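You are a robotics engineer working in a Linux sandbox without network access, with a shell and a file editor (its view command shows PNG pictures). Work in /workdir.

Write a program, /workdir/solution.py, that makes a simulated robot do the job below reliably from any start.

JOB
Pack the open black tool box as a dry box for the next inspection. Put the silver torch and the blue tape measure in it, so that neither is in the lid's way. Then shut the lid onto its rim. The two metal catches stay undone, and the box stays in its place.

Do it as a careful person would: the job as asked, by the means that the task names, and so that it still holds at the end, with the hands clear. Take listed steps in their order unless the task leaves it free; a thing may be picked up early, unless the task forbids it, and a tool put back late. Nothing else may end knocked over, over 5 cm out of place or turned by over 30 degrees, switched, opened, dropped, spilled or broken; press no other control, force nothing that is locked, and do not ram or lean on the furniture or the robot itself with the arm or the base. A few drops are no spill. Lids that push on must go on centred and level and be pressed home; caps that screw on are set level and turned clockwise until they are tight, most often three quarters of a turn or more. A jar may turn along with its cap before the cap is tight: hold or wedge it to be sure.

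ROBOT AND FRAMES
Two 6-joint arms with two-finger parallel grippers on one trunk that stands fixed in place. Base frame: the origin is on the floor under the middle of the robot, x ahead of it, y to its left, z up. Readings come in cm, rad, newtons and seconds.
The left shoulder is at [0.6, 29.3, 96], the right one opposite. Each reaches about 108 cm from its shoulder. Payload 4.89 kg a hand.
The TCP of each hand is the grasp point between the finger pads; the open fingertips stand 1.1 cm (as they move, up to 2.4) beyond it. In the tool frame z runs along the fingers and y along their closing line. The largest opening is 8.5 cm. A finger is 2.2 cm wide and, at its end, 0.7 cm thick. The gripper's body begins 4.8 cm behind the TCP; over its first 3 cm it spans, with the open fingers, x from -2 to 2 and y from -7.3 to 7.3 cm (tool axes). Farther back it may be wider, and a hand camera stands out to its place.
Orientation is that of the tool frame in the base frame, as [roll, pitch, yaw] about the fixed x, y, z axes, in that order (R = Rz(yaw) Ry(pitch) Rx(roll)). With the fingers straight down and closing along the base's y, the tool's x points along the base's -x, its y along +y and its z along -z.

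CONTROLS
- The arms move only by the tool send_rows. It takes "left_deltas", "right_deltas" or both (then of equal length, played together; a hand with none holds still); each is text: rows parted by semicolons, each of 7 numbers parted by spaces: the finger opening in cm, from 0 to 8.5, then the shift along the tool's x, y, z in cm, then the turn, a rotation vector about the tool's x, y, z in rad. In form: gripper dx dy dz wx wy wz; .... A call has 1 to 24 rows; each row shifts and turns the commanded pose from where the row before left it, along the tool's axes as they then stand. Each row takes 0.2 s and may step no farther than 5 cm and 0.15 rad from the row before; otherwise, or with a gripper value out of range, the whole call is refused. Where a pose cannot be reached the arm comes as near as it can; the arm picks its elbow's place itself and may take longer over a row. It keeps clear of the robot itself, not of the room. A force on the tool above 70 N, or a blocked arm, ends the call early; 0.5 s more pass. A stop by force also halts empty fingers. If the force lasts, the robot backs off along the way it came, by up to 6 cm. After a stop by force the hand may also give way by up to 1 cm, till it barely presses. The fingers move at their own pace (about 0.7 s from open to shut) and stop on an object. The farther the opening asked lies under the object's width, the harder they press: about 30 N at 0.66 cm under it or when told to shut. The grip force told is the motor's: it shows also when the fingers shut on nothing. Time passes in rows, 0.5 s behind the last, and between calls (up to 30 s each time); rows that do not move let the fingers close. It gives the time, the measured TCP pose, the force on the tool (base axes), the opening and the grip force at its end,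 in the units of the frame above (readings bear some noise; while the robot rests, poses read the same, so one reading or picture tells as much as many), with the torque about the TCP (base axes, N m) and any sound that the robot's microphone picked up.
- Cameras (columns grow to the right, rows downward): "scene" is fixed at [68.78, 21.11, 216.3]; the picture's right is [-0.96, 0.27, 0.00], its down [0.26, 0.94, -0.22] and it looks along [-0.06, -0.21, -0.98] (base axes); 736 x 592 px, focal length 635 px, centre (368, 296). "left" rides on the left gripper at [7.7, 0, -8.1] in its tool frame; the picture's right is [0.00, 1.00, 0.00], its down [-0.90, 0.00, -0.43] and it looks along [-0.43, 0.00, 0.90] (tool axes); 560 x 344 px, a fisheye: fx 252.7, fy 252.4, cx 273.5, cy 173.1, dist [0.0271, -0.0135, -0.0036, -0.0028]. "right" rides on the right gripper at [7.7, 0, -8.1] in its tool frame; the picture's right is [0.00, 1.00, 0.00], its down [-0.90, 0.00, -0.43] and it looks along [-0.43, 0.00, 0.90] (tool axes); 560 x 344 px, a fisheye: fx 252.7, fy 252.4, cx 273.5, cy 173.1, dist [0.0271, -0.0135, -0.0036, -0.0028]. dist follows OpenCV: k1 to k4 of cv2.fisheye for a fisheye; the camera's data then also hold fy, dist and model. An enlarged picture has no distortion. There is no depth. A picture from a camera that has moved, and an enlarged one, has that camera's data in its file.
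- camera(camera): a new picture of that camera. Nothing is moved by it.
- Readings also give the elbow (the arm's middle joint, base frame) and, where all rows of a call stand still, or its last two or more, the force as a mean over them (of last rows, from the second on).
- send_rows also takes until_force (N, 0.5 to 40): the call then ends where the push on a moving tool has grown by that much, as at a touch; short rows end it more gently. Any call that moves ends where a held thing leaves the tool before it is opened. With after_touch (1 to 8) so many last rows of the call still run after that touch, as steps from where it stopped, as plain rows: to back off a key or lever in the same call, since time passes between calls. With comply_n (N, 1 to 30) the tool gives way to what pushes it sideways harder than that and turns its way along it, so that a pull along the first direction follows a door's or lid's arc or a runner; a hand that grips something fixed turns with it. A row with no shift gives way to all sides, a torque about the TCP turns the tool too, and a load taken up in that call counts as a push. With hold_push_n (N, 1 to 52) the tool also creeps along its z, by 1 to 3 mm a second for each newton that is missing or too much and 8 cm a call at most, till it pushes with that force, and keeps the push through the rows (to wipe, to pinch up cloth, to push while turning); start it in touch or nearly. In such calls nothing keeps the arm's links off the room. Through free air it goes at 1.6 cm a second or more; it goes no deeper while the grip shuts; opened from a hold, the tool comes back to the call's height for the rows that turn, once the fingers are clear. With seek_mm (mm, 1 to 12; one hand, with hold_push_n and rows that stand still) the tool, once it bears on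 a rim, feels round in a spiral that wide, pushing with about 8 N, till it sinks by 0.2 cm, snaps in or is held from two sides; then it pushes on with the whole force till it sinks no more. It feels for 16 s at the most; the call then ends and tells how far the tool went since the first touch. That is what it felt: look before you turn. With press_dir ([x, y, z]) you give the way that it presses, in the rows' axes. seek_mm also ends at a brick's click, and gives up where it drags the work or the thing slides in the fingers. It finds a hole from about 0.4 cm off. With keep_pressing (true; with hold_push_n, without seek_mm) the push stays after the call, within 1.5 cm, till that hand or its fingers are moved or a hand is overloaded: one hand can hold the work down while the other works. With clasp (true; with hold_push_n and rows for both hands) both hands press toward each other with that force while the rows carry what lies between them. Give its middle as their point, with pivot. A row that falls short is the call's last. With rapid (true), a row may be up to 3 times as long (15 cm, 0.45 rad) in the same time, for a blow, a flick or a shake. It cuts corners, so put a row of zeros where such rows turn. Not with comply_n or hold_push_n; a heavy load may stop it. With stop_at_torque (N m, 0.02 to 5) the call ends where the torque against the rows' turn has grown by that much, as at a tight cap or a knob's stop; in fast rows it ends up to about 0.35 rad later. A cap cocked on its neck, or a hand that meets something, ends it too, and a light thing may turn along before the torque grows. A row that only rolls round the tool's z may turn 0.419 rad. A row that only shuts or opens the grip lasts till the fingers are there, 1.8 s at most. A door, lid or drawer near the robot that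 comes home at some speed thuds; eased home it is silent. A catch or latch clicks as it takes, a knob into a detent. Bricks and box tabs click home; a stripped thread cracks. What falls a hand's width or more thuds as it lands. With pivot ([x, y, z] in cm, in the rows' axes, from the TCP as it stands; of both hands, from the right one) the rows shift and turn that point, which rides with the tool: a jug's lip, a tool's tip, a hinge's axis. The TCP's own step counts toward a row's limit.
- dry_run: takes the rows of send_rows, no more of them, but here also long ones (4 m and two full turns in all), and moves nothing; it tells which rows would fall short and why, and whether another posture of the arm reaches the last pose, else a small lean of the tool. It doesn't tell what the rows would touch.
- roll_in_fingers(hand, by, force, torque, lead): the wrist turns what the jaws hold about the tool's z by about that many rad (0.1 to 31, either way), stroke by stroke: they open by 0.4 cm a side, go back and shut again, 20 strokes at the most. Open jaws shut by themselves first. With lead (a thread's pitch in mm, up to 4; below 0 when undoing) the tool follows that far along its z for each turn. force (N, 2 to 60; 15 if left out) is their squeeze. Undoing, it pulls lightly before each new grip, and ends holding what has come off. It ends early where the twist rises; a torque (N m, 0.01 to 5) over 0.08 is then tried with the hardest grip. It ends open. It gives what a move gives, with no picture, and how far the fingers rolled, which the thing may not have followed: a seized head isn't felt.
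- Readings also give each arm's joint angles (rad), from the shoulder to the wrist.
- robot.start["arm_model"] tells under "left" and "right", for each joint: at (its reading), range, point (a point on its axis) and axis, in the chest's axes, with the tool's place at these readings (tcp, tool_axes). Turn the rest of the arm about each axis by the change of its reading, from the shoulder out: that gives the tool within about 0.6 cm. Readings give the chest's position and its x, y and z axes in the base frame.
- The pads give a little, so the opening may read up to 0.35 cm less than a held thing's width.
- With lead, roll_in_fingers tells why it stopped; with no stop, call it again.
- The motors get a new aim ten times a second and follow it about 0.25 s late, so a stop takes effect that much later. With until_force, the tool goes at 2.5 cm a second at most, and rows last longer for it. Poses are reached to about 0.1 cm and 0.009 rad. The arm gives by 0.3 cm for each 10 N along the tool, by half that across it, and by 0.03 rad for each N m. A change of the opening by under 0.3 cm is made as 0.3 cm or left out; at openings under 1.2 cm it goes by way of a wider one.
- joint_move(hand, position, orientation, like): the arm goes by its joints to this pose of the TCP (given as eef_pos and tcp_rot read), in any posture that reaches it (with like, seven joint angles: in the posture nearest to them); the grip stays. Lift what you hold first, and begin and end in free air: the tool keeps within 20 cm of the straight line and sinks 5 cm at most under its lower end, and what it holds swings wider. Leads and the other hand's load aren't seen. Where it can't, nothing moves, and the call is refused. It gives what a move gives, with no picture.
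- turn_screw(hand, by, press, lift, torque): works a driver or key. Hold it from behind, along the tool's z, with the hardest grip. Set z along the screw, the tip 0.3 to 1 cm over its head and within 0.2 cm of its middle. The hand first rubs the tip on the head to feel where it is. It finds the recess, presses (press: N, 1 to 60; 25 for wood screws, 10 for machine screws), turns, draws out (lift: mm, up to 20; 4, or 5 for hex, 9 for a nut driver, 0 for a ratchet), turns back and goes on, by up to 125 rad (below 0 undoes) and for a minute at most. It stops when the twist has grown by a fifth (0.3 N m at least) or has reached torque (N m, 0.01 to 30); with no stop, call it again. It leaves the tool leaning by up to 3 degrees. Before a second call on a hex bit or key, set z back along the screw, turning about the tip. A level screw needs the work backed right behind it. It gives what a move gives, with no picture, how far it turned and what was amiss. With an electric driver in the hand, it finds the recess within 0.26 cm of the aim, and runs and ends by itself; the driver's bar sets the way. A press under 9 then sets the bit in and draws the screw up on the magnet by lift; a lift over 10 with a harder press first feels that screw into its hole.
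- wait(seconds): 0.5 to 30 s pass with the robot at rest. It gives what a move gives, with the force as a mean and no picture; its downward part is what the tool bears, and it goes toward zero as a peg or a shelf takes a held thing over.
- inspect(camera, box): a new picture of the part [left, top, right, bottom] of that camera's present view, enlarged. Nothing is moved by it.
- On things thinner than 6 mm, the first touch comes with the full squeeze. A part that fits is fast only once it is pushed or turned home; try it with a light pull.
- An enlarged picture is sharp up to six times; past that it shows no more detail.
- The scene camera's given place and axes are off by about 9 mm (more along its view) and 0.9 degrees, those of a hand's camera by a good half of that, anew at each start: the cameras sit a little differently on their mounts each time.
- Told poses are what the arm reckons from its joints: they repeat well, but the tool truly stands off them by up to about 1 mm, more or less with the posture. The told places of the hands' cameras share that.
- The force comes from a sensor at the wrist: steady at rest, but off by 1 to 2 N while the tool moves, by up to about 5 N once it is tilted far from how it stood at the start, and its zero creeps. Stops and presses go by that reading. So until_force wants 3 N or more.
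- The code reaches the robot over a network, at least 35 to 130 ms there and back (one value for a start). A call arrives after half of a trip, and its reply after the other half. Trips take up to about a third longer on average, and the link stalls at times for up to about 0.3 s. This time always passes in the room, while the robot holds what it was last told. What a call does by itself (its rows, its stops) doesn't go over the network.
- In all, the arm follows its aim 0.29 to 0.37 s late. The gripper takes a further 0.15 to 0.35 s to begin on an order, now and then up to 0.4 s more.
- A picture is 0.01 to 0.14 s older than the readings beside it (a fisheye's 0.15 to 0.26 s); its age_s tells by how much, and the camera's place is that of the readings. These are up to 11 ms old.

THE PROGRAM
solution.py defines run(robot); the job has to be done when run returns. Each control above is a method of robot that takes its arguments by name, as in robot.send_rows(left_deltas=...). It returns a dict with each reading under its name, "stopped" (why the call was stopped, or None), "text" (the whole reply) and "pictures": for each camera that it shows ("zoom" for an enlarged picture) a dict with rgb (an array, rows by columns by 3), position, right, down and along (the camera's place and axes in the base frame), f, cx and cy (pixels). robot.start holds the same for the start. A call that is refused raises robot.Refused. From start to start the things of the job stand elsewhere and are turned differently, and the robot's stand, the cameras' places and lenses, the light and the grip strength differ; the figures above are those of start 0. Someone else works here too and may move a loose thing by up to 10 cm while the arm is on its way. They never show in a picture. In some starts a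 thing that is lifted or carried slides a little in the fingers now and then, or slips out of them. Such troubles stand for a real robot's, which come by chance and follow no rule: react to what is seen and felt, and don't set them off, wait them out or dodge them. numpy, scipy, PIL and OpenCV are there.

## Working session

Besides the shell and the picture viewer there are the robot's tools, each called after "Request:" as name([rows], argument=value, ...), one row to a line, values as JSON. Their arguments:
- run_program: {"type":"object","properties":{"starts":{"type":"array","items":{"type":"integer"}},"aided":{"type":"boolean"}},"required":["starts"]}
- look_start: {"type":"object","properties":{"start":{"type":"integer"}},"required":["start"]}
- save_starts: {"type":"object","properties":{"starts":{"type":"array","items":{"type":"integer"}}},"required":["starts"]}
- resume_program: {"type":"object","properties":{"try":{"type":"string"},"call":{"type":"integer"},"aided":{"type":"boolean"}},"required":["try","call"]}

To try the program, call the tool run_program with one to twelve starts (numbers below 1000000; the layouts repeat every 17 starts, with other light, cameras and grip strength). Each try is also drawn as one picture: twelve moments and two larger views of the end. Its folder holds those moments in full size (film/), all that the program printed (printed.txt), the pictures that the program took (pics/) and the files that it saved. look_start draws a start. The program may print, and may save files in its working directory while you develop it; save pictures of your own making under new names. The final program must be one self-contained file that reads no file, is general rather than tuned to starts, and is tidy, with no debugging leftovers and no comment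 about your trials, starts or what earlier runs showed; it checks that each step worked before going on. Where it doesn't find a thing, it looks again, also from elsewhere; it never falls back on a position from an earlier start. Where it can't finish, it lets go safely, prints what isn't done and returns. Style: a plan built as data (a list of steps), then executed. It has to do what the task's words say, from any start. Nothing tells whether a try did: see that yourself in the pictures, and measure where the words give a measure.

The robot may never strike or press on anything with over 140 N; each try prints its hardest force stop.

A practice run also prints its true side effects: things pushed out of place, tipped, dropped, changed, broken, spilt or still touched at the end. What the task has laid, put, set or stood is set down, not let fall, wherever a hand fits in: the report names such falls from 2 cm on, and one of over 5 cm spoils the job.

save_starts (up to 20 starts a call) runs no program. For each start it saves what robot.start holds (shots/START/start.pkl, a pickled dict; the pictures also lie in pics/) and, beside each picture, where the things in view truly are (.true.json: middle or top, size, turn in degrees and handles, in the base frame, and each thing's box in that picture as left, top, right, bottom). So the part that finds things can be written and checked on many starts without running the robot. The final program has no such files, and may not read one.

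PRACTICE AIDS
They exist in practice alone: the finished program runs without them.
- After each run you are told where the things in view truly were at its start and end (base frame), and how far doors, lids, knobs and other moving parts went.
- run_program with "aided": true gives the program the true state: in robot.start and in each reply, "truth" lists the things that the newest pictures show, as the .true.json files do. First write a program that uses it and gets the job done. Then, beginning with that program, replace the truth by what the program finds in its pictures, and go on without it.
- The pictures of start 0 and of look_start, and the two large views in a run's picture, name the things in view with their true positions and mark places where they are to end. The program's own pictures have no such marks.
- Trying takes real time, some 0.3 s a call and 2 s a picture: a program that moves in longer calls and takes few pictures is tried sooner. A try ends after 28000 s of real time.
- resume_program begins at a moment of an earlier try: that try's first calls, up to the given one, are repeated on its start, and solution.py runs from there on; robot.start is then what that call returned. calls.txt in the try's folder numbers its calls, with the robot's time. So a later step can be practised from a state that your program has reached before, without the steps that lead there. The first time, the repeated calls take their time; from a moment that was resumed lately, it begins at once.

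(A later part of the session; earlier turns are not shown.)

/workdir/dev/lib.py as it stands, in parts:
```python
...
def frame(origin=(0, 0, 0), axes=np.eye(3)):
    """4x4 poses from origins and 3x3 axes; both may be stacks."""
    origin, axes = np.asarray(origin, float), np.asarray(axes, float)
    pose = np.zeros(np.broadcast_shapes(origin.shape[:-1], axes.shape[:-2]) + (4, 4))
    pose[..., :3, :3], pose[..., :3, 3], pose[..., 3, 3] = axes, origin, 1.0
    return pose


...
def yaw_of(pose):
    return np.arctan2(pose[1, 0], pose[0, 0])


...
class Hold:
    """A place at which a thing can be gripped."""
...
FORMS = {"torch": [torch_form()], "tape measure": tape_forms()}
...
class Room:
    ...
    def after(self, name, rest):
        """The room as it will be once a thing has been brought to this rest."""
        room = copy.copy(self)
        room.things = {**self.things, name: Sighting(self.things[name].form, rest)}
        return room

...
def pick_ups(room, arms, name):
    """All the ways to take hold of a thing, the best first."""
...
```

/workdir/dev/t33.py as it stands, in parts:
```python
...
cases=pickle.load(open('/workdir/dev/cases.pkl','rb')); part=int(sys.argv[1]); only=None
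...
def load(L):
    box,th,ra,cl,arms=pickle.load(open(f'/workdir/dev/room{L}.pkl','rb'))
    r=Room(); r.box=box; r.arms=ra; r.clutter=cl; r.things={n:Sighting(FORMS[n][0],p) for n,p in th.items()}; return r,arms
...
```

```bash
cd /workdir && cat src/40_room.py && cat dev/t33.py dev/t34.py dev/mkcases.py && ls runs/026_start145 && nproc
```

```text
# ---------------------------------------------------------------- free space and routes

CRUISE = 13.5     # above the bench: clear of the box's rim and of the things lying about


def squeeze(gap, least, ample):
    """Cost of a gap: none when ample, 1 when least, infinite below that."""
    return np.where(gap < least, np.inf, np.clip((ample - gap) / (ample - least), 0, 1) ** 2)


class Room:
    """What is known of the surroundings."""

    def __init__(self):
        self.box = None
        self.lid = LID_OPEN
        self.things = {}
        self.arms = {}
        self.clutter = None
        self.bumps = []     # tool poses on the way to which a hand met something unseen

    @property
    def bench(self):
        return self.box[2, 3]

    def after(self, name, rest):
        """The room as it will be once a thing has been brought to this rest."""
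        room = copy.copy(self)
        room.things = {**self.things, name: Sighting(self.things[name].form, rest)}
        return room

    def in_box(self, point):
        return bool((np.abs(local(self.box, point)[:2]) < [BOX_X, BOX_Y]).all())

    def box_distance(self, points, lid=None):
        lid = lid_pose(self.box, self.lid if lid is None else lid)
        return np.minimum(body_distance(local(self.box, points)), lid_distance(placed(np.linalg.inv(lid), points)))

    def gap(self, balls, side, ignore=None, lid=None):
        """Clearance of each ball from the box, the lid, the job's things and the rest of the robot."""
        points = balls[..., :3]
        gap = np.minimum(self.box_distance(points, lid), np.hypot(points[..., 0], points[..., 1]) - 8)
        gap = np.minimum(gap, block_distance(points, [-15, -60, 0], [22, 60, 84]))
        others = [seen.balls() for name, seen in self.things.items() if name != ignore]
        others += [arm + [0, 0, 0, 4] for name, arm in self.arms.items() if name != side]
        others = np.vstack(others)
        nearest = (cdist(points.reshape(-1, 3), others[:, :3]) - others[:, 3]).min(1)
        return np.minimum(gap, nearest.reshape(gap.shape)) - balls[..., 3]

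    def height(self, balls):
        """Clearance of each ball over the bench, which begins well ahead of the shoulders."""
        return np.where(balls[..., 0] > 30, balls[..., 2] - balls[..., 3] - self.bench, 99.0)

    def crowding(self, balls):
        """How deep the balls come into the space that other things on the bench may fill."""
        if self.clutter is None:
            return np.zeros(balls.shape[:-1])
        return np.maximum(1.0 + balls[..., 3] - self.clutter.distance(balls[..., :3]), 0)

    def strain(self, arm, ways, opening, load=None, ignore=None, lid=None, touching=False):
        """Cost of each way (ways x poses x 4 x 4) for the arm; infinite where it collides or cannot reach."""
        joints = arm.inverse(ways)
        cost = 0.5 * squeeze(arm.slack(joints).min(-1), 0, 0.25)
        cost[np.abs(np.diff(np.nan_to_num(joints), axis=-2)).max((-1, -2), initial=0) > 1] = np.inf
        fit = np.isfinite(cost)
        links = arm.forward(joints[fit])[1]
        link_gap = np.minimum(self.gap(links, arm.side, ignore, lid), self.height(links) - 3).min((-1, -2))
        cost[fit] += squeeze(link_gap, 0.6, 4)
        links, fit = links[np.isfinite(cost[fit])], np.isfinite(cost)
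        hand = carried(ways[fit], hand_balls(opening)[..., FINGER_BALLS * touching:, :])
        cost[fit] += (squeeze(self.gap(hand, arm.side, ignore, lid).min((-1, -2)), 0.4, 2.5)
                      + squeeze(self.height(hand[..., FINGER_BALLS - HAND_BALLS:, :]).min((-1, -2)), 0.8, 2.5)
                      + 0.5 * squeeze(arm.self_gap(ways[fit], links).min(-1), 0, 3)
                      + 0.6 * (self.crowding(hand).max((-1, -2)) + self.crowding(links).max((-1, -2))))
        if load is not None:
            load = np.broadcast_to(load, (len(ways),) + load.shape[-2:])[fit, None]
            cost[fit] += squeeze(self.gap(carried(ways[fit], load), arm.side, ignore).min((-1, -2)), -0.4, 2.5)
        return cost

    def shunned(self, poses):
        """Extra cost of tool poses that are much like one that ended in a bump."""
        cost = np.zeros(len(poses))
        for bump in self.bumps:
            alike = np.minimum(poses[:, :3, 2] @ bump[:3, 2], np.abs(poses[:, :3, 1] @ bump[:3, 1]))
            cost += 2 * ramp(alike, 0.85, 1) * (np.linalg.norm(poses[:, :3, 3] - bump[:3, 3], axis=1) < 4)
        return cost

    def fall_risk(self, points):
        """Extra cost of carrying a thing high, or beyond the bench."""
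        risk = np.maximum(points[..., 2] - self.bench - CRUISE - 8, 0) / 15
        return risk if self.clutter is None else risk + np.clip(1 - self.clutter.inland(points) / 6, 0, 2)


class RoadMap:
    """Free routes of one arm between two postures; links between postures are checked only when they are wanted."""

    SWAY = np.array([70.0, 70, 50, 30, 25, 8])     # about how far each joint moves the arm, in cm a radian

    def __init__(self, room, arm, start, goal, opening, load=None):
        self.room, self.arm, self.load, self.ends = room, arm, load, np.stack([start, goal])
        self.tool = hand_balls(opening) if load is None else np.vstack([hand_balls(opening), load])
        self.end_gaps = self.assess(self.ends)[0]

    def assess(self, joints):
        """The least clearance at each posture, and the toll for passing through it."""
        poses, links = self.arm.forward(joints)
        balls = np.concatenate([links, carried(poses, self.tool)], -2)
        gap = np.minimum(self.room.gap(balls, self.arm.side), self.room.height(balls) - CRUISE + 2.5).min(-1)
        gap = np.minimum(gap, self.arm.self_gap(poses, links) + 1.5)
        toll = 1 + 0.6 * np.clip(4.5 - gap, 0, 3)
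        return gap, toll if self.load is None else toll + self.room.fall_risk(poses[..., :3, 3])

    def postures(self, a, b):
        return np.linspace(a, b, int(np.linalg.norm((b - a) * self.SWAY) / 1.2) + 2)

    def search(self, nodes, neighbours, berth):
        """The stops on the cheapest free way from the first node to the second, or None."""
        length, tolls = cdist(nodes * self.SWAY, nodes * self.SWAY), self.assess(nodes)[1]
        near = length <= np.sort(length, 1)[:, min(neighbours, len(nodes) - 1), None]
        near[:2, :2] = True
        cost, checked = np.where(near | near.T, length * np.minimum(tolls[:, None], tolls) + 3, 0), set()
        links = csr_matrix(cost)
        for _ in range(400):
            total, before = dijkstra(links, indices=0, return_predecessors=True)
            if not np.isfinite(total[1]):
                break
            stops = [1]
            while stops[0] != 0:
                stops.insert(0, before[stops[0]])
            fresh = set(zip(stops, stops[1:])) - checked
            if not fresh:
                return nodes[stops]
            for a, b in fresh:
                joints = self.postures(nodes[a], nodes[b])
                gap, toll = self.assess(joints)
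                needed = (self.end_gaps - 0.2 + 0.08 * cdist(joints * self.SWAY, self.ends * self.SWAY)).min(-1)
                free = (gap > np.minimum(needed, berth)).all()
                links[a, b] = links[b, a] = length[a, b] * toll.mean() + 3 if free else np.inf
                checked.update({(a, b), (b, a)})
        return None

    def route(self, trail):
        """Postures along a free way, or None. The arm's trail is part of the map, so that it finds its way back."""
        (start, goal), random = self.ends, np.random.default_rng(0)
        for count, spread, berth in ((400, 0.3, 2.0), (1500, 0.5, 2.0), (2500, 0.6, 1.0)):
            jitter = random.normal(0, spread, (count, 6)) * random.uniform(0.1, 1, (count, 1)) * [1, 1, 1, 0.7, 0.7, 1]
            jitter[:, 3] += jitter[:, 1] + jitter[:, 2]
            nodes = start + random.uniform(-0.3, 1.3, (count, 1)).clip(0, 1) * (goal - start) + jitter
            nodes = np.vstack([nodes[self.arm.slack(nodes) > 0], *trail[-60:]])
            stops = self.search(np.vstack([self.ends, nodes[self.assess(nodes)[0] > berth + 0.3]]), 14, berth)
            if stops is not None:
                stops = self.search(np.vstack([self.ends, stops[1:-1], (stops[1:] + stops[:-1]) / 2]), 99, berth)
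                return np.vstack([self.postures(a, b) for a, b in zip(stops, stops[1:])])
        return None


from common import *
cases=pickle.load(open('/workdir/dev/cases.pkl','rb')); part=int(sys.argv[1]); only=None
if len(sys.argv)>2: only=set(pickle.load(open(sys.argv[2],'rb')))
def load(L):
    box,th,ra,cl,arms=pickle.load(open(f'/workdir/dev/room{L}.pkl','rb'))
    r=Room(); r.box=box; r.arms=ra; r.clutter=cl; r.things={n:Sighting(FORMS[n][0],p) for n,p in th.items()}; return r,arms
if __name__=='__main__':
    out={}
    for i,(L,name,p) in enumerate(cases):
        if i%2!=part or (only is not None and i not in only): continue
        r,arms=load(L); r=r.after(name,p); t=time.time(); m=plan_move(r,arms,name)
        out[i]=(None if m is None else (m.pick.cost,m.drop.cost,bool(r.in_box(m.drop.rest[:3,3]))), time.time()-t)
    pickle.dump(out,open(f'/workdir/dev/res{part}.pkl','wb'))
from common import *
cases=pickle.load(open('/workdir/dev/cases.pkl','rb'))
res={**pickle.load(open('/workdir/dev/res0.pkl','rb')),**pickle.load(open('/workdir/dev/res1.pkl','rb'))}
print(len(res),'none',sum(v[0] is None for v in res.values()),'pick>2',sum(v[0] is not None and v[0][0]>2 for v in res.values()),'max time %.0f'%max(v[1] for v in res.values()))
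for L in range(17):
    for name in FORMS:
        v=[res[i][0] for i,c in enumerate(cases) if c[0]==L and c[1]==name and i in res]
        bad=sum(x is None for x in v); hard=sum(x is not None and x[0]>2 for x in v)
        if bad or hard: print(L,name,len(v),'none',bad,'hard',hard)
if len(sys.argv)>1: pickle.dump([i for i,v in res.items() if v[0] is None or v[0][0]>1.5],open(sys.argv[1],'wb'))
from common import *
cases=[]
for s in range(17,34):
    r,arms,vs=full_room(s); g=np.random.default_rng(s); r.bumps=[]
    pickle.dump((r.box,{n:(t.pose) for n,t in r.things.items()},r.arms,r.clutter,arms),open(f'/workdir/dev/room{s%17}.pkl','wb'))
    for name,seen in r.things.items():
        n=0
        for _ in range(300):
            d,a=g.uniform(4,10),g.uniform(0,2*np.pi)
            p=standing(seen.place[0]+d*np.cos(a),seen.place[1]+d*np.sin(a),seen.place[2],yaw_of(seen.pose)+g.uniform(-.35,.35))
            b=carried(p,seen.form.balls)
            if r.gap(b,None,name).min()<0.5 or (r.clutter.distance(b[:,:3])-b[:,3]).min()<0.3 or r.clutter.inland(b[:,:3]).min()<2: continue
            cases.append((s%17,name,p)); n+=1
            if n==24: break
pickle.dump(cases,open('/workdir/dev/cases.pkl','wb')); print(len(cases))
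calls.txt
film
film.png
pics
printed.txt
solution.py
2
```

```bash
cd /workdir && cat src/30_arm.py src/70_body.py src/75_eyes.py
```

```text
# ---------------------------------------------------------------- the robot's body

FINGER_BALLS = 26
HAND_BALLS = 52
HAND_HULL = np.array([[0, 0, -1, 5.0], [0, 0, -7, 7.5], [8, 0, -10, 2.5], [0, 0, -15, 4.5]])
CAMERA_IN_TOOL = frame([7.7, 0, -8.1], axes_from(np.array([-0.43, 0, 0.9]), np.array([0.0, 1, 0])))


def fingertip(opening):
    """How far the fingertips stand beyond the TCP."""
    return np.sqrt(5.7 ** 2 - (np.asarray(opening) / 2 - 0.6) ** 2) - 3.3


def hand_balls(opening):
    """Balls (x, y, z, radius) that fill the gripper, in the tool frame: fingers first, then the rest."""
    half, tip = np.asarray(opening, float) / 2, fingertip(opening)
    finger = [(x, half + 0.35, tip - 0.35, 0.35) for x in (-0.8, 0, 0.8)]
    finger += [(x, half + 0.65, tip - back, 0.65) for x in (-0.5, 0.5) for back in (1.3, 2.3, 3.3)]
    finger += [(x, half + y, tip - back, 1.0) for x in (-0.7, 0.7) for y, back in ((1.0, 4.5), (2.3, 5.1))]
    knee_y, knee_z = np.interp(half, [0, 2.5, 4.25], [5.6, 6.4, 6.3]), -6.5 - 0.6 * half
    links = [(0, (half + 2.4) * (1 - k) + knee_y * k, (tip - 5.1) * (1 - k) + knee_z * k, 0.95) for k in (0.35, 0.7, 1)]
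    links += [(x, 0.6 * (half + 0.7) + 0.52, 0.6 * (tip - 4.4) - 3.2, 0.9) for x in (-1.1, 1.1)]
    links += [(0, 1.0, -6.8, 2.0), (0, 2.4, -8.8, 2.1), (0, 4.8, -8.5, 1.2)]
    links += [(-4.2, 0.8, z, 1.7) for z in (-9.8, -11.5)]
    trunk = [(8.1, 0, -10.3, 2.3), (5.3, 0, -12, 1.3)] + [(0, 0, z, 4.1) for z in (-12.3, -15, -18, -21)]
    balls = [(x, s * y, z, r) for part in (finger, links) for s in (-1, 1) for x, y, z, r in part] + trunk
    return np.stack([np.stack(np.broadcast_arrays(half, *ball)[1:], -1) for ball in balls], -2)


class Arm:
    """Closed-form kinematics of one arm in its starting posture (elbow up); the right arm mirrors the left."""

    def __init__(self, side, start):
        model = start["arm_model"][side]
        point, axis = np.array(model["point"]), np.array(model["axis"])
        across = np.eye(3) - np.outer(axis[1], axis[1])
        self.side = side
        self.mirror = np.array([1.0, 1.0 if side == "left" else -1.0, 1.0])
        self.base = (point[0] + start["chest position"]) * self.mirror
        self.upper = np.linalg.norm(across @ (point[3] - point[1]))
        self.fore = np.linalg.norm(across @ (point[4] - point[3]))
        self.offset = abs((point[5] - point[0]) @ axis[1])
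        link = (point[6] - point[5]) @ axis[5]
        self.link = abs(link)
        self.hand = np.linalg.norm(model["tcp"] - point[5] - link * axis[5])
        self.limits = np.delete(model["range"], 2, 0) + [0.1, -0.1]
        self.limits[2, 0] = 0.3               # the elbow never quite straight
        self.limits[4] = 0.3, 2.52            # the wrist neither singular nor folded onto itself

    def forward(self, joints):
        """The tool's poses and the balls that fill the arm's links."""
        q = np.moveaxis(np.asarray(joints, float)[..., None], -2, 0)
        out = np.concatenate([np.cos(q[0]), -np.sin(q[0]), 0 * q[0]], -1)
        side = np.cross(UP, out)

        def pitched(angle):
            return out * np.sin(angle) + UP * np.cos(angle)

        elbow = self.base + self.upper * pitched(q[1])
        wrist = elbow + self.fore * pitched(q[1] + q[2])
        link = pitched(q[1] + q[2] - q[3] + np.pi / 2)
        bend = wrist - self.offset * side
        centre = bend + self.link * link
        z = pitched(q[1] + q[2] - q[3] + np.pi) * np.sin(q[4]) - side * np.cos(q[4])
        x = np.cross(z, link) * np.sin(q[5]) - link * np.cos(q[5])
        balls = [(self.base + k * (elbow - self.base) - 13.8 * side, 6.3) for k in (0.4, 0.6, 0.8, 1)]
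        balls += [(elbow - k * side, 6.3) for k in (0, 7)]
        balls += [(elbow + k * (wrist - elbow) - 0.7 * side, 4.4) for k in np.linspace(0.2, 0.9, 8)]
        balls += [(wrist - k * side, 4.8) for k in (-1.5, 2, 6)]
        balls += [(bend + k * link, 4.6) for k in (-2, 1.5, 5.5)]
        balls += [(centre + k * z, 4.6) for k in (-2, 1)]
        balls = np.stack([np.concatenate([at * self.mirror, 0 * q[0] + r], -1) for at, r in balls], -2)
        return frame((centre + self.hand * z) * self.mirror, axes_from(z * self.mirror, x * self.mirror)), balls

    def self_gap(self, poses, links):
        """How far hand and wrist keep from the rest of this arm, beyond the berth that the robot insists on."""
        def gap(a, b):
            a, b = a[..., None, :], b[..., None, :, :]
            return (np.linalg.norm(a[..., :3] - b[..., :3], axis=-1) - a[..., 3] - b[..., 3]).min((-1, -2))

        hand, shoulder = carried(poses, HAND_HULL), np.array([[*self.base * self.mirror, 8.5]])
        distal = np.concatenate([links[..., 15::2, :], hand], -2)
        to_upper_arm = np.minimum(gap(distal, links[..., :6, :]), gap(distal, shoulder))
        return np.minimum(to_upper_arm - 3.3, gap(hand, links[..., 6:12, :]) - 2)

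    def inverse(self, poses):
        """Joint angles for tool poses; NaN where they are out of reach."""
        z, x = poses[..., :3, 2] * self.mirror, poses[..., :3, 0] * self.mirror
        centre = poses[..., :3, 3] * self.mirror - self.hand * z - self.base
        with np.errstate(invalid="ignore"):
            radius = np.hypot(centre[..., 0], centre[..., 1])
            q0 = -np.arctan2(centre[..., 1], centre[..., 0]) - np.arcsin(self.offset / radius)
            out = np.stack([np.cos(q0), -np.sin(q0), 0 * q0], -1)
            side = np.cross(UP, out)
            q4 = np.arccos(-dot(z, side))
            link = unit(np.cross(z, side))
            wrist = centre - self.link * link
            far, high = dot(wrist, out), wrist[..., 2]
            q2 = np.arccos((far ** 2 + high ** 2 - self.upper ** 2 - self.fore ** 2) / (2 * self.upper * self.fore))
        q1 = np.arctan2(far, high) - np.arctan2(self.fore * np.sin(q2), self.upper + self.fore * np.cos(q2))
        q3 = q1 + q2 + np.pi / 2 - np.arctan2(dot(link, out), link[..., 2])
        q3 = (q3 + np.pi / 2) % (2 * np.pi) - np.pi / 2
        q5 = np.arctan2(dot(x, np.cross(z, link)), -dot(x, link))
        return np.stack([q0, q1, q2, q3, q4, q5], -1)

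    def slack(self, joints):
        """How far the joints are from their limits; negative where a posture is not allowed."""
        return np.nan_to_num(np.minimum(joints - self.limits[:, 0], self.limits[:, 1] - joints).min(-1), nan=-1)


# ---------------------------------------------------------------- moving

ROWS_A_CALL = 24


def paced(poses, openings, step, angle):
    """The way through these poses, cut into even rows of at most this step and angle."""
    moves = np.linalg.inv(poses[:-1]) @ poses[1:]
    spins = Rotation.from_matrix(moves[:, :3, :3]).as_rotvec()
    rows = np.maximum(np.linalg.norm(moves[:, :3, 3], axis=1) / step, np.linalg.norm(spins, axis=1) / angle)
    rows = np.concatenate([[0], np.cumsum(np.maximum(rows, np.abs(np.diff(openings))) + 1e-6)])
    at = np.interp(np.linspace(0, rows[-1], int(np.ceil(rows[-1])) + 1)[1:], rows, np.arange(len(poses)))
    leg = np.minimum(at.astype(int), len(moves) - 1)
    part = (at - leg)[:, None]
    return (poses[leg] @ frame(part * moves[leg, :3, 3], Rotation.from_rotvec(part * spins[leg]).as_matrix()),
            np.interp(at, np.arange(len(poses)), openings))


class Body:
    """The robot's arms: their readings, and moves along given tool poses."""

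    def __init__(self, robot, room):
        self.robot, self.room, self.reading = robot, room, robot.start
        self.arms = {side: Arm(side, robot.start) for side in SIDES}
        self.asked = dict.fromkeys(SIDES, FULL_OPENING)
        self.trails = {side: [] for side in SIDES}
        for side in SIDES:
            self.note_rest(side)

    def note_rest(self, side):
        """Tell the room where this arm waits while the other works."""
        hand = carried(self.pose(side), np.array([[0, 0, -4, 7.0], [2, 0, -13, 8.0]]))
        self.room.arms[side] = np.vstack([self.arms[side].forward(self.joints(side))[1][::2], hand])

    def pose(self, side):
        axes = Rotation.from_euler("xyz", self.reading[side + "_tcp_rot"]).as_matrix()
        return frame(self.reading[side + "_eef_pos"], axes)

    def joints(self, side):
        return np.delete(self.reading[side + "_joint angles"], 2)

    def width(self, side):
        return self.reading[side + "_grip_width"]

    def holds(self, side, width):
        """Whether the fingers press on something about this wide."""
        return self.asked[side] == 0 and abs(self.width(side) - width) < 0.45 + 0.12 * width

    def balls(self):
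        """Balls that fill both arms and hands."""
        return np.vstack([part for side, arm in self.arms.items() for part in (
            arm.forward(self.joints(side))[1], carried(self.pose(side), hand_balls(self.width(side))))])

    def send(self, side, poses, openings, **options):
        """One call that takes the tool through these poses, a row each; gives why it was stopped, or None."""
        moves = np.linalg.inv(np.concatenate([self.pose(side)[None], poses[:-1]])) @ poses
        rows = np.column_stack([openings, moves[:, :3, 3], Rotation.from_matrix(moves[:, :3, :3]).as_rotvec()])
        text = "; ".join(" ".join(f"{value:.4f}" for value in row) for row in rows)
        self.reading = self.robot.send_rows(**{side + "_deltas": text}, **options)
        self.asked[side] = openings[-1]
        return self.reading["stopped"]

    def follow(self, side, poses, openings=None, step=3.5, angle=0.12, **options):
        """Take the tool through these poses; gives why it was stopped, or None."""
        poses = np.concatenate([self.pose(side)[None], np.reshape(poses, (-1, 4, 4))])
        openings = np.broadcast_to(self.asked[side] if openings is None else openings, len(poses) - 1)
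        poses, openings = paced(poses, np.concatenate([openings[:1], openings]), step, angle)
        poses, openings = np.concatenate([poses, poses[-1:]]), np.append(openings, openings[-1])
        for part in np.array_split(np.arange(len(poses)), -(-len(poses) // ROWS_A_CALL)):
            stopped = self.send(side, poses[part], openings[part], **options)
            if stopped or np.linalg.norm(self.pose(side)[:3, 3] - poses[part[-1], :3, 3]) > 1.2:
                return stopped or "fell short"
        return None

    def grip(self, side, opening):
        """Move the fingers and give them time to get there."""
        return self.send(side, np.stack([self.pose(side)] * 3), np.full(3, float(opening)))

    def settle(self):
        self.reading = self.robot.wait(seconds=0.5)

    def glide(self, side, goal, load=None):
        """Go to a pose in free air by a free route; gives why it was stopped, or None."""
        arm = self.arms[side]
        roads = RoadMap(self.room, arm, self.joints(side), arm.inverse(goal), self.width(side), load)
        way = roads.route(self.trails[side])
        if way is None:
            return "no free route"
        self.trails[side] += list(way[::10])
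        pace = {} if load is None else dict(step=2.5, angle=0.1)
        return self.follow(side, arm.forward(way[1:])[0], **pace)

    def park(self, side):
        """Take a hand out of the way, beside its shoulder."""
        home = frame([28, 50, 130] * self.arms[side].mirror, np.diag([-1.0, 1, -1]))
        if np.linalg.norm(self.pose(side)[:3, 3] - home[:3, 3]) > 2:
            stopped = self.glide(side, home) and self.glide(side, home)
            if stopped:
                raise Trouble(f"the {side} arm did not get out of the way ({stopped})")
            self.note_rest(side)
            self.trails[side].clear()

    def travel(self, side, goal, load=None):
        """Glide to a pose once the other arm is out of the way."""
        self.park(SIDES[side == "left"])
        return self.glide(side, goal, load)


# ---------------------------------------------------------------- looking

GAZE = unit([-0.2, 0, 1])     # in the tool frame: the middle of what its camera sees beside the fingers


def viewpoints(room, arm, target, distances, unhidden):
    """Tool poses in free air from which the arm's camera sees a point, and the cost of each."""
    far, tilt, bearing, spin = grid(distances, np.radians([8, 22, 35, 48]), np.radians(np.arange(0, 360, 30)),
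                                    np.radians(np.arange(0, 360, 30))).T
    sight = np.column_stack([np.sin(tilt) * np.cos(bearing), np.sin(tilt) * np.sin(bearing), -np.cos(tilt)])
    axes = axes_from(sight, np.column_stack([np.cos(spin), np.sin(spin), 0 * spin])) @ axes_from(GAZE, np.eye(3)[0]).T
    poses = frame(target - far[:, None] * sight - axes @ CAMERA_IN_TOOL[:3, 3], axes)
    hands = carried(poses, hand_balls(FULL_OPENING))
    roomy = (hands[..., 2] - hands[..., 3]).min(-1) > room.bench + CRUISE
    roomy &= (room.gap(hands, arm.side).min(-1) > 5) & (np.abs(poses[:, 1, 3]) < 62) & (poses[:, 0, 3] > 25)
    if unhidden:
        rays = target - np.linspace(0.1, 1, 40)[:, None, None] * far[:, None] * sight
        roomy &= room.box_distance(rays).min(0) > 1.5
    cost = room.strain(arm, poses[roomy, None], FULL_OPENING)
    return poses[roomy][cost < 0.5], (cost + 1.2 * tilt[roomy] ** 2)[cost < 0.5]


class Eyes:
    """The cameras, with what has been learnt about their mounts."""

    def __init__(self, body):
        self.body = body
        self.mounts = {"scene": Mount([0.9, 0.9, 1.3], 0.9), **{side: Mount([0.5, 0.5, 0.5], 0.5) for side in SIDES}}

    def first_views(self):
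        return [View(self.body.robot.start["pictures"][camera], mount, self.body.balls())
                for camera, mount in self.mounts.items()]

    def look(self, camera):
        self.body.settle()
        return View(self.body.robot.camera(camera=camera)["pictures"][camera], self.mounts[camera], self.body.balls())

    def look_round(self, side, target, distances, count, unhidden=False):
        """Views of a point by one hand's camera, from places and with turns as unlike as the arm allows."""
        arm, views, taken = self.body.arms[side], [], []
        poses, cost = viewpoints(self.body.room, arm, target, distances, unhidden)
        for _ in range(min(count, len(poses))):
            worth = -cost - 0.05 * np.abs(arm.inverse(poses) - self.body.joints(side)).sum(-1)
            if taken:
                worth += np.min([np.linalg.norm(poses[:, :3, 3] - pose[:3, 3], axis=1).clip(0, 30) / 30
                                 + np.linalg.norm(poses[:, :3, 0] - pose[:3, 0], axis=1).clip(0, 1.5)
                                 for pose in taken], 0)
            taken.append(poses[np.argmax(worth)])
            if not self.body.travel(side, taken[-1]):
                views.append(self.look(side))
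        return views
```

```bash
cd /workdir/dev && cat common.py && cat build.sh && cat > t35.py <<'EOF'
from common import *
from t33 import load, cases
res={**pickle.load(open('/workdir/dev/res0.pkl','rb')),**pickle.load(open('/workdir/dev/res1.pkl','rb'))}
print(len(res))
for i,v in sorted(res.items()):
    if v[0] is None or v[0][0]>1.5:
        L,name,p=cases[i]; r,arms=load(L)
        q=np.linalg.inv(r.box)@p
        r2=r.after(name,p)
        n=len(pick_ups(r2,arms,name))
        print(i,L,name,'box',r.box[:3,3].round(0),round(np.degrees(yaw_of(r.box))),'thing in box frame',q[:2,3].round(1),round(np.degrees(yaw_of(q))),'world',p[:2,3].round(0),'picks',n,None if v[0] is None else np.round(v[0],2),'%.0fs'%v[1])
EOF
python t35.py
```

```text
import sys,json,pickle,time; sys.path.insert(0,'/workdir/dev')
from lib import *
np.set_printoptions(precision=2,suppress=True,linewidth=160)
def start(s):
    d=pickle.load(open(f'/workdir/shots/{s}/start.pkl','rb'))
    if 'pictures' not in d: d['pictures']={c:d[c] for c in ('scene','left','right')}
    return d
def truth(s):
    T={}
    for c in ['scene','left','right']:
        for t in json.load(open(f'/workdir/shots/{s}/pics/000_{c}.true.json'))['things']: T[t['name']]=t
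    return T
def tpose(t): return frame([*t['centre'][:2],t['foot_top_z'][0]],turn(UP,np.radians(t['yaw'])))
def home(arm): return frame(np.array([28,50,130.])*arm.mirror,np.diag([-1.,1,-1]))
def mkroom(box,torch,tape,arms):
    r=Room(); r.box=box; r.things={'torch':Sighting(FORMS["torch"][0],torch),'tape measure':Sighting(FORMS["tape measure"][0],tape)}
    for h,a in arms.items(): 
        p,l=a.forward(a.inverse(home(a))); r.arms[h]=np.vstack([l[::2],carried(p,np.array([[0,0,-4,7.],[0,0,-13,7]]))])
    return r
def reading_balls(d,arms):
    out=[]
    for h,a in arms.items():
        P=frame(d[h+'_eef_pos'],Rotation.from_euler('xyz',d[h+'_tcp_rot']).as_matrix())
        out+=[a.forward(np.delete(d[h+'_joint angles'],2))[1],carried(P,hand_balls(d[h+'_grip_width']))]
    return np.vstack(out)
def start_views(s):
    d=start(s); arms={h:Arm(h,d) for h in SIDES}; b=reading_balls(d,arms)
    return {c:View(d['pictures'][c],Mount([.9,.9,1.3],.9) if c=='scene' else Mount([.5,.5,.5],.5),b) for c in ('scene','left','right')}
import glob
def replay(run):
    """views of a logged run: list of (index,camera,View,truth)"""
    st,log=pickle.load(open(glob.glob(f'/workdir/runs/{run}*/log.pkl')[0],'rb'))
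    arms={h:Arm(h,st) for h in SIDES}
    M={'scene':Mount([.9,.9,1.3],.9),'left':Mount([.5,.5,.5],.5),'right':Mount([.5,.5,.5],.5)}
    b=reading_balls(st,arms); out=[]
    for c in M: out.append((0,c,View(st['pictures'][c],M[c],b),st.get('truth')))
    for i,(name,kw,r) in enumerate(log):
        if 'left_eef_pos' in r: b=reading_balls(r,arms)
        if name=='camera': c=kw['camera']; out.append((i+1,c,View(r['pictures'][c],M[c],b),r.get('truth')))
    return out,M,st,log
def true_box(s):
    T=truth(s%17); B=tpose(T['tool box'])@frame([0,0.41,0]); return B
def berr(b,B): return np.array([*(b[:3,3]-B[:3,3]),np.degrees((yaw_of(b)-yaw_of(B)+np.pi)%(2*np.pi)-np.pi)])
def draw_box(v,box,angle=LID_OPEN,scale=2):
    im=cv2.resize(v.rgb[:,:,::-1],None,fx=scale,fy=scale,interpolation=cv2.INTER_CUBIC)
    im=np.clip(255*(im/255.)**0.6,0,255).astype(np.uint8)
    for part in box_parts(box,angle):
        for u in v.pixels(outline(part,v.pose[:3,3])): cv2.circle(im,(int((u[0]+.5)*scale),int((u[1]+.5)*scale)),1,(0,255,0),-1)
    return im
def fitted(s):
    V,M,st,log=replay(f'01[01]_start{s}'); b,e=pickle.load(open('/workdir/dev/fits.pkl','rb'))[s]
    for c in M: M[c].error=e[c]
    r=Room(); r.box=b; return [v for _,_,v,_ in V],r,st
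def terr(seen,t,name):
    e=berr(seen.pose,tpose(t)); return '%d [%5.1f %5.1f %4.0f] %.2f'%([f is seen.form for f in FORMS[name]].index(True),e[0],e[1],e[3],seen.score)
def full_room(s):
    vs,r,st=fitted(s); T=truth(s%17); arms={h:Arm(h,st) for h in SIDES}
    r2=mkroom(r.box,tpose(T['torch']),tpose(T['tape measure']),arms); r2.clutter=Clutter(r2,vs); return r2,arms,vs
class FakeClutter:
    def __init__(s,edge): s.e=edge
    def inland(s,p): return p[...,0]-s.e
    def distance(s,p): return np.minimum(block_distance(p,[58,47.5,0],[125,60.5,105]),block_distance(p,[88,-70,0],[130,70,96]))
    def bare_round(s,p): return np.minimum(np.minimum(s.inland(p)-1.5,86-p[...,0]),np.minimum(46-p[...,1],62+p[...,1]))
def random_room(seed,arms):
    g=np.random.default_rng(seed)
    while True:
        box=standing(g.uniform(60,76),g.uniform(-10,10),93,g.uniform(-np.pi,np.pi))
        edge=g.choice([46.5,51,57])
        if placed(box,grid([-20,20],[-10.4,10.4],[0]))[:,0].min()>edge-2: break
    def free(p,balls):
        l=local(box,carried(p,balls)[:,:3]); return block_distance(l[:,:2],[-20,-15.5],[20,17]).min()>6 and carried(p,balls)[:,0].min()>edge+2.5
    while True:
        torch=standing(g.uniform(57,76),g.uniform(-56,-22),93,g.uniform(-3.14,3.14))
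        if free(torch,FORMS['torch'][0].balls): break
    while True:
        tape=standing(g.uniform(54,82),g.uniform(16,43),93,g.uniform(-3.14,3.14))
        if free(tape,FORMS['tape measure'][0].balls): break
    r=mkroom(box,torch,tape,arms); r.clutter=FakeClutter(edge); return r
#!/bin/bash
cd /workdir; cat src/[0-9]*.py > dev/lib.py; cp dev/lib.py solution.py; for f in "$@"; do cat $f >> solution.py; doneTraceback (most recent call last):
  File "/workdir/dev/t35.py", line 2, in <module>
    from t33 import load, cases
  File "/workdir/dev/t33.py", line 2, in <module>
    cases=pickle.load(open('/workdir/dev/cases.pkl','rb')); part=int(sys.argv[1]); only=None
                                                                     ~~~~~~~~^^^
IndexError: list index out of range
```

```bash
cd /workdir/dev && python t35.py 0
```

```text
816
145 3 torch box [68.  2. 93.] -90 thing in box frame [23.7 -2.3] 91 world [ 66. -22.] picks 0 None 0s
149 3 torch box [68.  2. 93.] -90 thing in box frame [23.3 -1.2] 90 world [ 67. -21.] picks 0 None 0s
156 3 torch box [68.  2. 93.] -90 thing in box frame [23.6 -3.2] 91 world [ 65. -22.] picks 0 None 0s
164 3 torch box [68.  2. 93.] -90 thing in box frame [24.1 -3. ] 94 world [ 65. -22.] picks 9 [1.95 0.46 1.  ] 1s
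194 4 torch box [72.  7. 93.] -174 thing in box frame [-2.1 52.7] -84 world [ 79. -45.] picks 138 [2.48 4.61 0.  ] 3s
210 4 torch box [72.  7. 93.] -174 thing in box frame [-0.7 60.9] -100 world [ 79. -54.] picks 146 [1.84 4.48 0.  ] 3s
217 4 tape measure box [72.  7. 93.] -174 thing in box frame [ -5.4 -15.5] 174 world [75. 23.] picks 4 [2.53 0.35 1.  ] 0s
240 5 torch box [70. -4. 93.] 8 thing in box frame [ -5.3 -15.7] -7 world [ 67. -21.] picks 2 [1.86 0.28 1.  ] 0s
242 5 torch box [70. -4. 93.] 8 thing in box frame [-10.5 -14.9] -2 world [ 62. -20.] picks 0 None 0s
253 5 torch box [70. -4. 93.] 8 thing in box frame [ -5.9 -14.8] -3 world [ 66. -20.] picks 1 [3.19 0.27 1.  ] 0s
259 5 torch box [70. -4. 93.] 8 thing in box frame [ -8.9 -16.7] -5 world [ 63. -22.] picks 0 None 0s
262 5 torch box [70. -4. 93.] 8 thing in box frame [ -5.1 -15.2] -6 world [ 67. -20.] picks 2 [2.34 0.28 1.  ] 0s
314 6 tape measure box [74. -1. 93.] -73 thing in box frame [-17.1  17.3] 91 world [85. 20.] picks 0 None 0s
315 6 tape measure box [74. -1. 93.] -73 thing in box frame [-21.4  18.1] 61 world [85. 25.] picks 0 None 0s
319 6 tape measure box [74. -1. 93.] -73 thing in box frame [-22.1  18.1] 88 world [85. 25.] picks 4 [2.7  0.34 1.  ] 0s
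321 6 tape measure box [74. -1. 93.] -73 thing in box frame [-23.6  12.4] 83 world [79. 25.] picks 4 [2.3  0.34 1.  ] 0s
327 6 tape measure box [74. -1. 93.] -73 thing in box frame [-22.7  11.8] 85 world [78. 24.] picks 4 [2.36 0.33 1.  ] 0s
330 6 tape measure box [74. -1. 93.] -73 thing in box frame [-20.4  18.1] 89 world [85. 24.] picks 0 None 0s
333 6 tape measure box [74. -1. 93.] -73 thing in box frame [-17.8  19.8] 87 world [88. 22.] picks 0 None 0s
432 9 torch box [68. -8. 93.] 177 thing in box frame [ 6.8 14.5] -175 world [ 61. -22.] picks 0 None 0s
440 9 torch box [68. -8. 93.] 177 thing in box frame [-1.9 20.8] -169 world [ 69. -29.] picks 2 [2.39 0.75 0.  ] 2s
442 9 torch box [68. -8. 93.] 177 thing in box frame [ 2.7 18.6] -168 world [ 64. -26.] picks 0 None 0s
446 9 torch box [68. -8. 93.] 177 thing in box frame [ 0.  18.2] -159 world [ 67. -26.] picks 0 None 0s
449 9 torch box [68. -8. 93.] 177 thing in box frame [ 6.4 17.1] -177 world [ 61. -25.] picks 0 None 0s
453 9 torch box [68. -8. 93.] 177 thing in box frame [ 5.2 17.7] -152 world [ 62. -25.] picks 2 [2.03 1.55 0.  ] 2s
514 10 tape measure box [61. 10. 93.] 87 thing in box frame [23.1 -2.4] 101 world [64. 33.] picks 10 [1.59 0.32 1.  ] 0s
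530 11 torch box [63. -3. 93.] -121 thing in box frame [24.5 24.1] -143 world [ 71. -37.] picks 96 [1.74 0.32 1.  ] 1s
537 11 torch box [63. -3. 93.] -121 thing in box frame [24.1 20.8] -143 world [ 69. -35.] picks 80 [1.61 0.51 1.  ] 0s
723 15 torch box [76.  2. 93.] -94 thing in box frame [23.6 -8.2] -91 world [ 66. -21.] picks 0 None 0s
724 15 torch box [76.  2. 93.] -94 thing in box frame [26.   7.5] -79 world [ 82. -25.] picks 14 [1.88 0.39 1.  ] 0s
725 15 torch box [76.  2. 93.] -94 thing in box frame [23.4  0.5] -84 world [ 75. -22.] picks 0 None 0s
728 15 torch box [76.  2. 93.] -94 thing in box frame [ 23.5 -11.1] -86 world [ 63. -21.] picks 0 None 0s
731 15 torch box [76.  2. 93.] -94 thing in box frame [25.2  6.7] -91 world [ 81. -24.] picks 8 [1.99 0.34 1.  ] 0s
732 15 torch box [76.  2. 93.] -94 thing in box frame [23.8  0.8] -97 world [ 75. -22.] picks 4 [3.31 0.36 1.  ] 0s
735 15 torch box [76.  2. 93.] -94 thing in box frame [24.6  2.8] -91 world [ 77. -23.] picks 8 [2.15 0.44 1.  ] 0s
739 15 torch box [76.  2. 93.] -94 thing in box frame [23.1 -0.9] -87 world [ 73. -21.] picks 0 None 0s
742 15 torch box [76.  2. 93.] -94 thing in box frame [24.5 -7.3] -72 world [ 67. -22.] picks 3 [2.34 0.45 1.  ] 0s
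743 15 torch box [76.  2. 93.] -94 thing in box frame [25.1  3.5] -84 world [ 78. -24.] picks 8 [2.43 0.42 1.  ] 0s
796 16 tape measure box [68.  3. 93.] -7 thing in box frame [ 8.7 19.3] 131 world [79. 21.] picks 12 [1.59 1.64 1.  ] 0s
810 16 tape measure box [68.  3. 93.] -7 thing in box frame [ 5.5 19.4] 147 world [76. 22.] picks 2 [2.06 1.15 0.  ] 3s
```

```bash
cd /workdir/dev && cat ../src/10_geometry.py | sed -n 1,91p && cat > t36.py <<'EOF'
from common import *
import lib
from t33 import load, cases
none=[145,149,156,242,259,314,315,330,333,432,442,446,449,723,725,728,739]
def axis(x): return np.array([x, 0, 1.93 + 0.055 * x])
def tor(xs,p,ro): return [Hold(frame(axis(x)), 2*np.interp(x,[2.6,4.6],[1.5,2.2]), 2.0, p, ro, 0, True) for x in xs]
T=FORMS['torch'][0]; M=FORMS['tape measure'][0]; m0=list(M.holds)
variants={
 'r25':(tor([-2,-4],(15,30,45,55),(10,20,25)),m0),
 'r25 x':(tor([-2,-4,-6,1],(15,30,45,55),(10,20,25)),m0),
 'r25 x head':(tor([-2,-4,-6.5,1,6.4],(15,30,45,55),(10,20,25)),m0),
 'r25 x head p70':(tor([-2,-4,-6.5,1,6.4],(15,30,45,55,65,72),(10,20,25)),[replace(m0[0],pitches=(15,30,45,60,72),rolls=(8,16,24)),replace(m0[1],pitches=(15,30,45,60,70))]),
}
for k,(th,mh) in variants.items():
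    T.holds=th; M.holds=mh; out=[]
    for i in none:
        L,name,p=cases[i]; r,arms=load(L); r=r.after(name,p); o=pick_ups(r,arms,name)
        out.append(f'{i}:'+('-' if not o else '%.1f'%o[0].cost))
    print(k,' '.join(out))
EOF
python t36.py 0
```

```text
# ---------------------------------------------------------------- geometry

UP = np.array([0.0, 0.0, 1.0])


def unit(v):
    v = np.asarray(v, float)
    return v / (np.linalg.norm(v, axis=-1, keepdims=True) + 1e-12)


def dot(a, b):
    return np.sum(a * b, axis=-1)


def ramp(value, zero, one):
    return np.clip((value - zero) / (one - zero), 0, 1)


def either_way(*degrees):
    """Zero and these angles to both sides, in rad."""
    return np.radians([0, *degrees, *np.negative(degrees)])


def turn(axis, angle):
    """Rotation matrices about an axis (or axes) by an angle (or angles)."""
    return Rotation.from_rotvec(unit(axis) * np.asarray(angle, float)[..., None]).as_matrix()


def frame(origin=(0, 0, 0), axes=np.eye(3)):
    """4x4 poses from origins and 3x3 axes; both may be stacks."""
    origin, axes = np.asarray(origin, float), np.asarray(axes, float)
    pose = np.zeros(np.broadcast_shapes(origin.shape[:-1], axes.shape[:-2]) + (4, 4))
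    pose[..., :3, :3], pose[..., :3, 3], pose[..., 3, 3] = axes, origin, 1.0
    return pose


def standing(x, y, z, yaw):
    """The pose of something that stands level."""
    return frame(np.stack(np.broadcast_arrays(x, y, z), -1), turn(UP, yaw))


def yaw_of(pose):
    return np.arctan2(pose[1, 0], pose[0, 0])


def axes_from(z, x):
    """Right-handed axes with the given z, and with x as near as can be to the given x."""
    z = unit(z)
    x = unit(x - z * dot(x, z)[..., None])
    return np.stack([x, np.cross(z, x), np.broadcast_to(z, x.shape)], -1)


def placed(pose, points):
    """Points of a frame (or of each frame of a stack) in the frame's parent."""
    return np.asarray(points, float) @ np.swapaxes(pose[..., :3, :3], -1, -2) + pose[..., None, :3, 3]


def carried(pose, balls):
    """The same for balls, given as x, y, z and radius."""
    centres = placed(pose, balls[..., :3])
    return np.concatenate([centres, np.broadcast_to(balls[..., 3:], centres.shape[:-1] + (1,))], -1)


def local(pose, points):
    return (points - pose[:3, 3]) @ pose[:3, :3]


def shifted(pose, by):
    return frame(pose[..., :3, 3] + by, pose[..., :3, :3])


def between(a, b, step=1.0, angle=0.05):
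    """Evenly spaced poses on the straight way from a to b, both included."""
    spin = Rotation.from_matrix(a[:3, :3].T @ b[:3, :3]).as_rotvec()
    way = b[:3, 3] - a[:3, 3]
    count = int(np.ceil(max(np.linalg.norm(way) / step, np.linalg.norm(spin) / angle, 1)))
    part = np.linspace(0, 1, count + 1)[:, None]
    return frame(a[:3, 3] + part * way, a[:3, :3] @ Rotation.from_rotvec(part * spin).as_matrix())


def grid(*axes):
    """All combinations of the values given, one to a row."""
    return np.stack(np.meshgrid(*axes, indexing="ij"), -1).reshape(-1, len(axes)).astype(float)


def block_distance(points, low, high):
    """Signed distance from points to an axis-parallel block."""
    out = np.maximum(np.subtract(low, points), np.subtract(points, high))
    return np.linalg.norm(np.maximum(out, 0), axis=-1) + np.minimum(out.max(-1), 0)


r25 145:2.0 149:- 156:2.3 242:- 259:- 314:- 315:- 330:- 333:- 432:- 442:- 446:- 449:- 723:2.1 725:- 728:- 739:-
r25 x 145:2.0 149:- 156:2.3 242:- 259:1.4 314:- 315:- 330:- 333:- 432:- 442:- 446:1.7 449:- 723:2.1 725:2.5 728:0.9 739:-
r25 x head 145:2.0 149:- 156:2.3 242:2.1 259:0.6 314:- 315:- 330:- 333:- 432:- 442:- 446:1.6 449:- 723:0.1 725:2.4 728:0.2 739:-
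r25 x head p70 145:2.0 149:- 156:2.3 242:2.1 259:0.6 314:- 315:- 330:6.6 333:6.5 432:- 442:- 446:1.6 449:- 723:0.1 725:2.4 728:0.2 739:-
```

```bash
cd /workdir && ls dev view | head -120; ls runs/025_start112/pics | head -60; cat shots/0/pics/000_scene.true.json | head -80
```

```text
dev:
P.npy
build.sh
cal.py
cases.pkl
common.py
contents.py
fault_box.py
fault_cheek.py
fault_drop.py
final_v1.py
final_v2.py
fits.pkl
hard.pkl
hook.py
hull.py
hull2.py
kin0.py
lib.py
mini.py
mkcases.py
mock.py
on_level.txt
peek.py
pre.py
res0.pkl
res1.pkl
room0.pkl
room1.pkl
room10.pkl
room11.pkl
room12.pkl
room13.pkl
room14.pkl
room15.pkl
room16.pkl
room2.pkl
room3.pkl
room4.pkl
room5.pkl
room6.pkl
room7.pkl
room8.pkl
room9.pkl
sheet.py
slides.py
src_before_tidy
states.pkl
t1.py
t10.py
t11.py
t12.py
t13.py
t14.py
t15.py
t16.py
t17.py
t18.py
t19.py
t2.py
t20.py
t21.py
t22.py
t23.py
t24.py
t3.py
t30.py
t31.py
t32.py
t33.py
t34.py
t35.py
t36.py
t4.py
t5.py
t6.py
t7.py
t8.py
t9.py
viz.py
x1.py
x2.py
x3.py

view:
a.png
b.png
contents.png
m0.png
m1.png
m2.png
000_left.json
000_left.png
000_right.json
000_right.png
000_scene.json
000_scene.png
005_scene.json
005_scene.png
009_left.json
009_left.png
013_left.json
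013_left.png
017_left.json
017_left.png
024_right.json
024_right.png
029_right.json
029_right.png
033_right.json
033_right.png
037_right.json
037_right.png
041_right.json
041_right.png
046_left.json
046_left.png
050_left.json
050_left.png
057_right.json
057_right.png
061_right.json
061_right.png
069_scene.json
069_scene.png
071_scene.json
071_scene.png
074_right.json
074_right.png
078_right.json
078_right.png
083_right.json
083_right.png
086_right.json
086_right.png
094_scene.json
094_scene.png
096_scene.json
096_scene.png
099_right.json
099_right.png
103_right.json
103_right.png
108_right.json
108_right.png
111_right.json
111_right.png
117_right.json
117_right.png
119_scene.json
119_scene.png
{"time_s": 0.0, "things": [{"name": "torch", "centre": [71.0, -37.2, 95.2], "size": [16.7, 4.4, 4.4], "yaw": 143.0, "tilt": 0, "foot_top_z": [93.0, 97.4], "handles": [[72.9, -38.5, 94.8]], "box": [231, 149, 310, 190]}, {"name": "tool box", "centre": [72.6, -3.0, 99.1], "size": [40.0, 21.5, 12.3], "yaw": -88.0, "tilt": 0, "foot_top_z": [93.0, 105.3], "box": [214, 202, 384, 441]}, {"name": "tape measure", "centre": [61.6, 36.6, 96.3], "size": [7.2, 3.2, 6.7], "yaw": -46.0, "tilt": 1, "foot_top_z": [93.0, 99.7], "box": [393, 497, 436, 534]}, {"name": "tool box lid", "centre": [90.6, -2.4, 114.8], "handles": [[89.8, -2.4, 126.3]], "moves": "turns", "axis": [-0.03, 1.0, 0.0], "pivot": [83.6, -2.6, 105.4], "now": 105.0, "shut_open": [0.0, 105.0], "box": [120, 200, 267, 464]}, {"name": "right tool box catch", "centre": [59.9, -14.6, 101.4], "handles": [[58.0, -14.7, 100.5]], "moves": "turns", "axis": [0.03, -1.0, 0.0], "pivot": [62.6, -14.6, 102.5], "now": 90.0, "shut_open": [0.0, 90.0], "box": [333, 232, 363, 258]}, {"name": "left tool box catch", "centre": [59.2, 7.7, 101.4], "handles":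 [[57.3, 7.7, 100.5]], "moves": "turns", "axis": [0.03, -1.0, 0.0], "pivot": [61.8, 7.8, 102.5], "now": 90.0, "shut_open": [0.0, 90.0], "box": [368, 343, 400, 370]}]}
```

```bash
cd /workdir && python - <<'EOF'
import cv2,numpy as np
ims=[cv2.imread(f'runs/025_start112/pics/{n}.png') for n in ('037_right','041_right','074_right','078_right','057_right','061_right')]
cv2.imwrite('view/a.png',np.vstack([np.hstack(ims[:3]),np.hstack(ims[3:])]))
EOF
```

```text
(no output)
```

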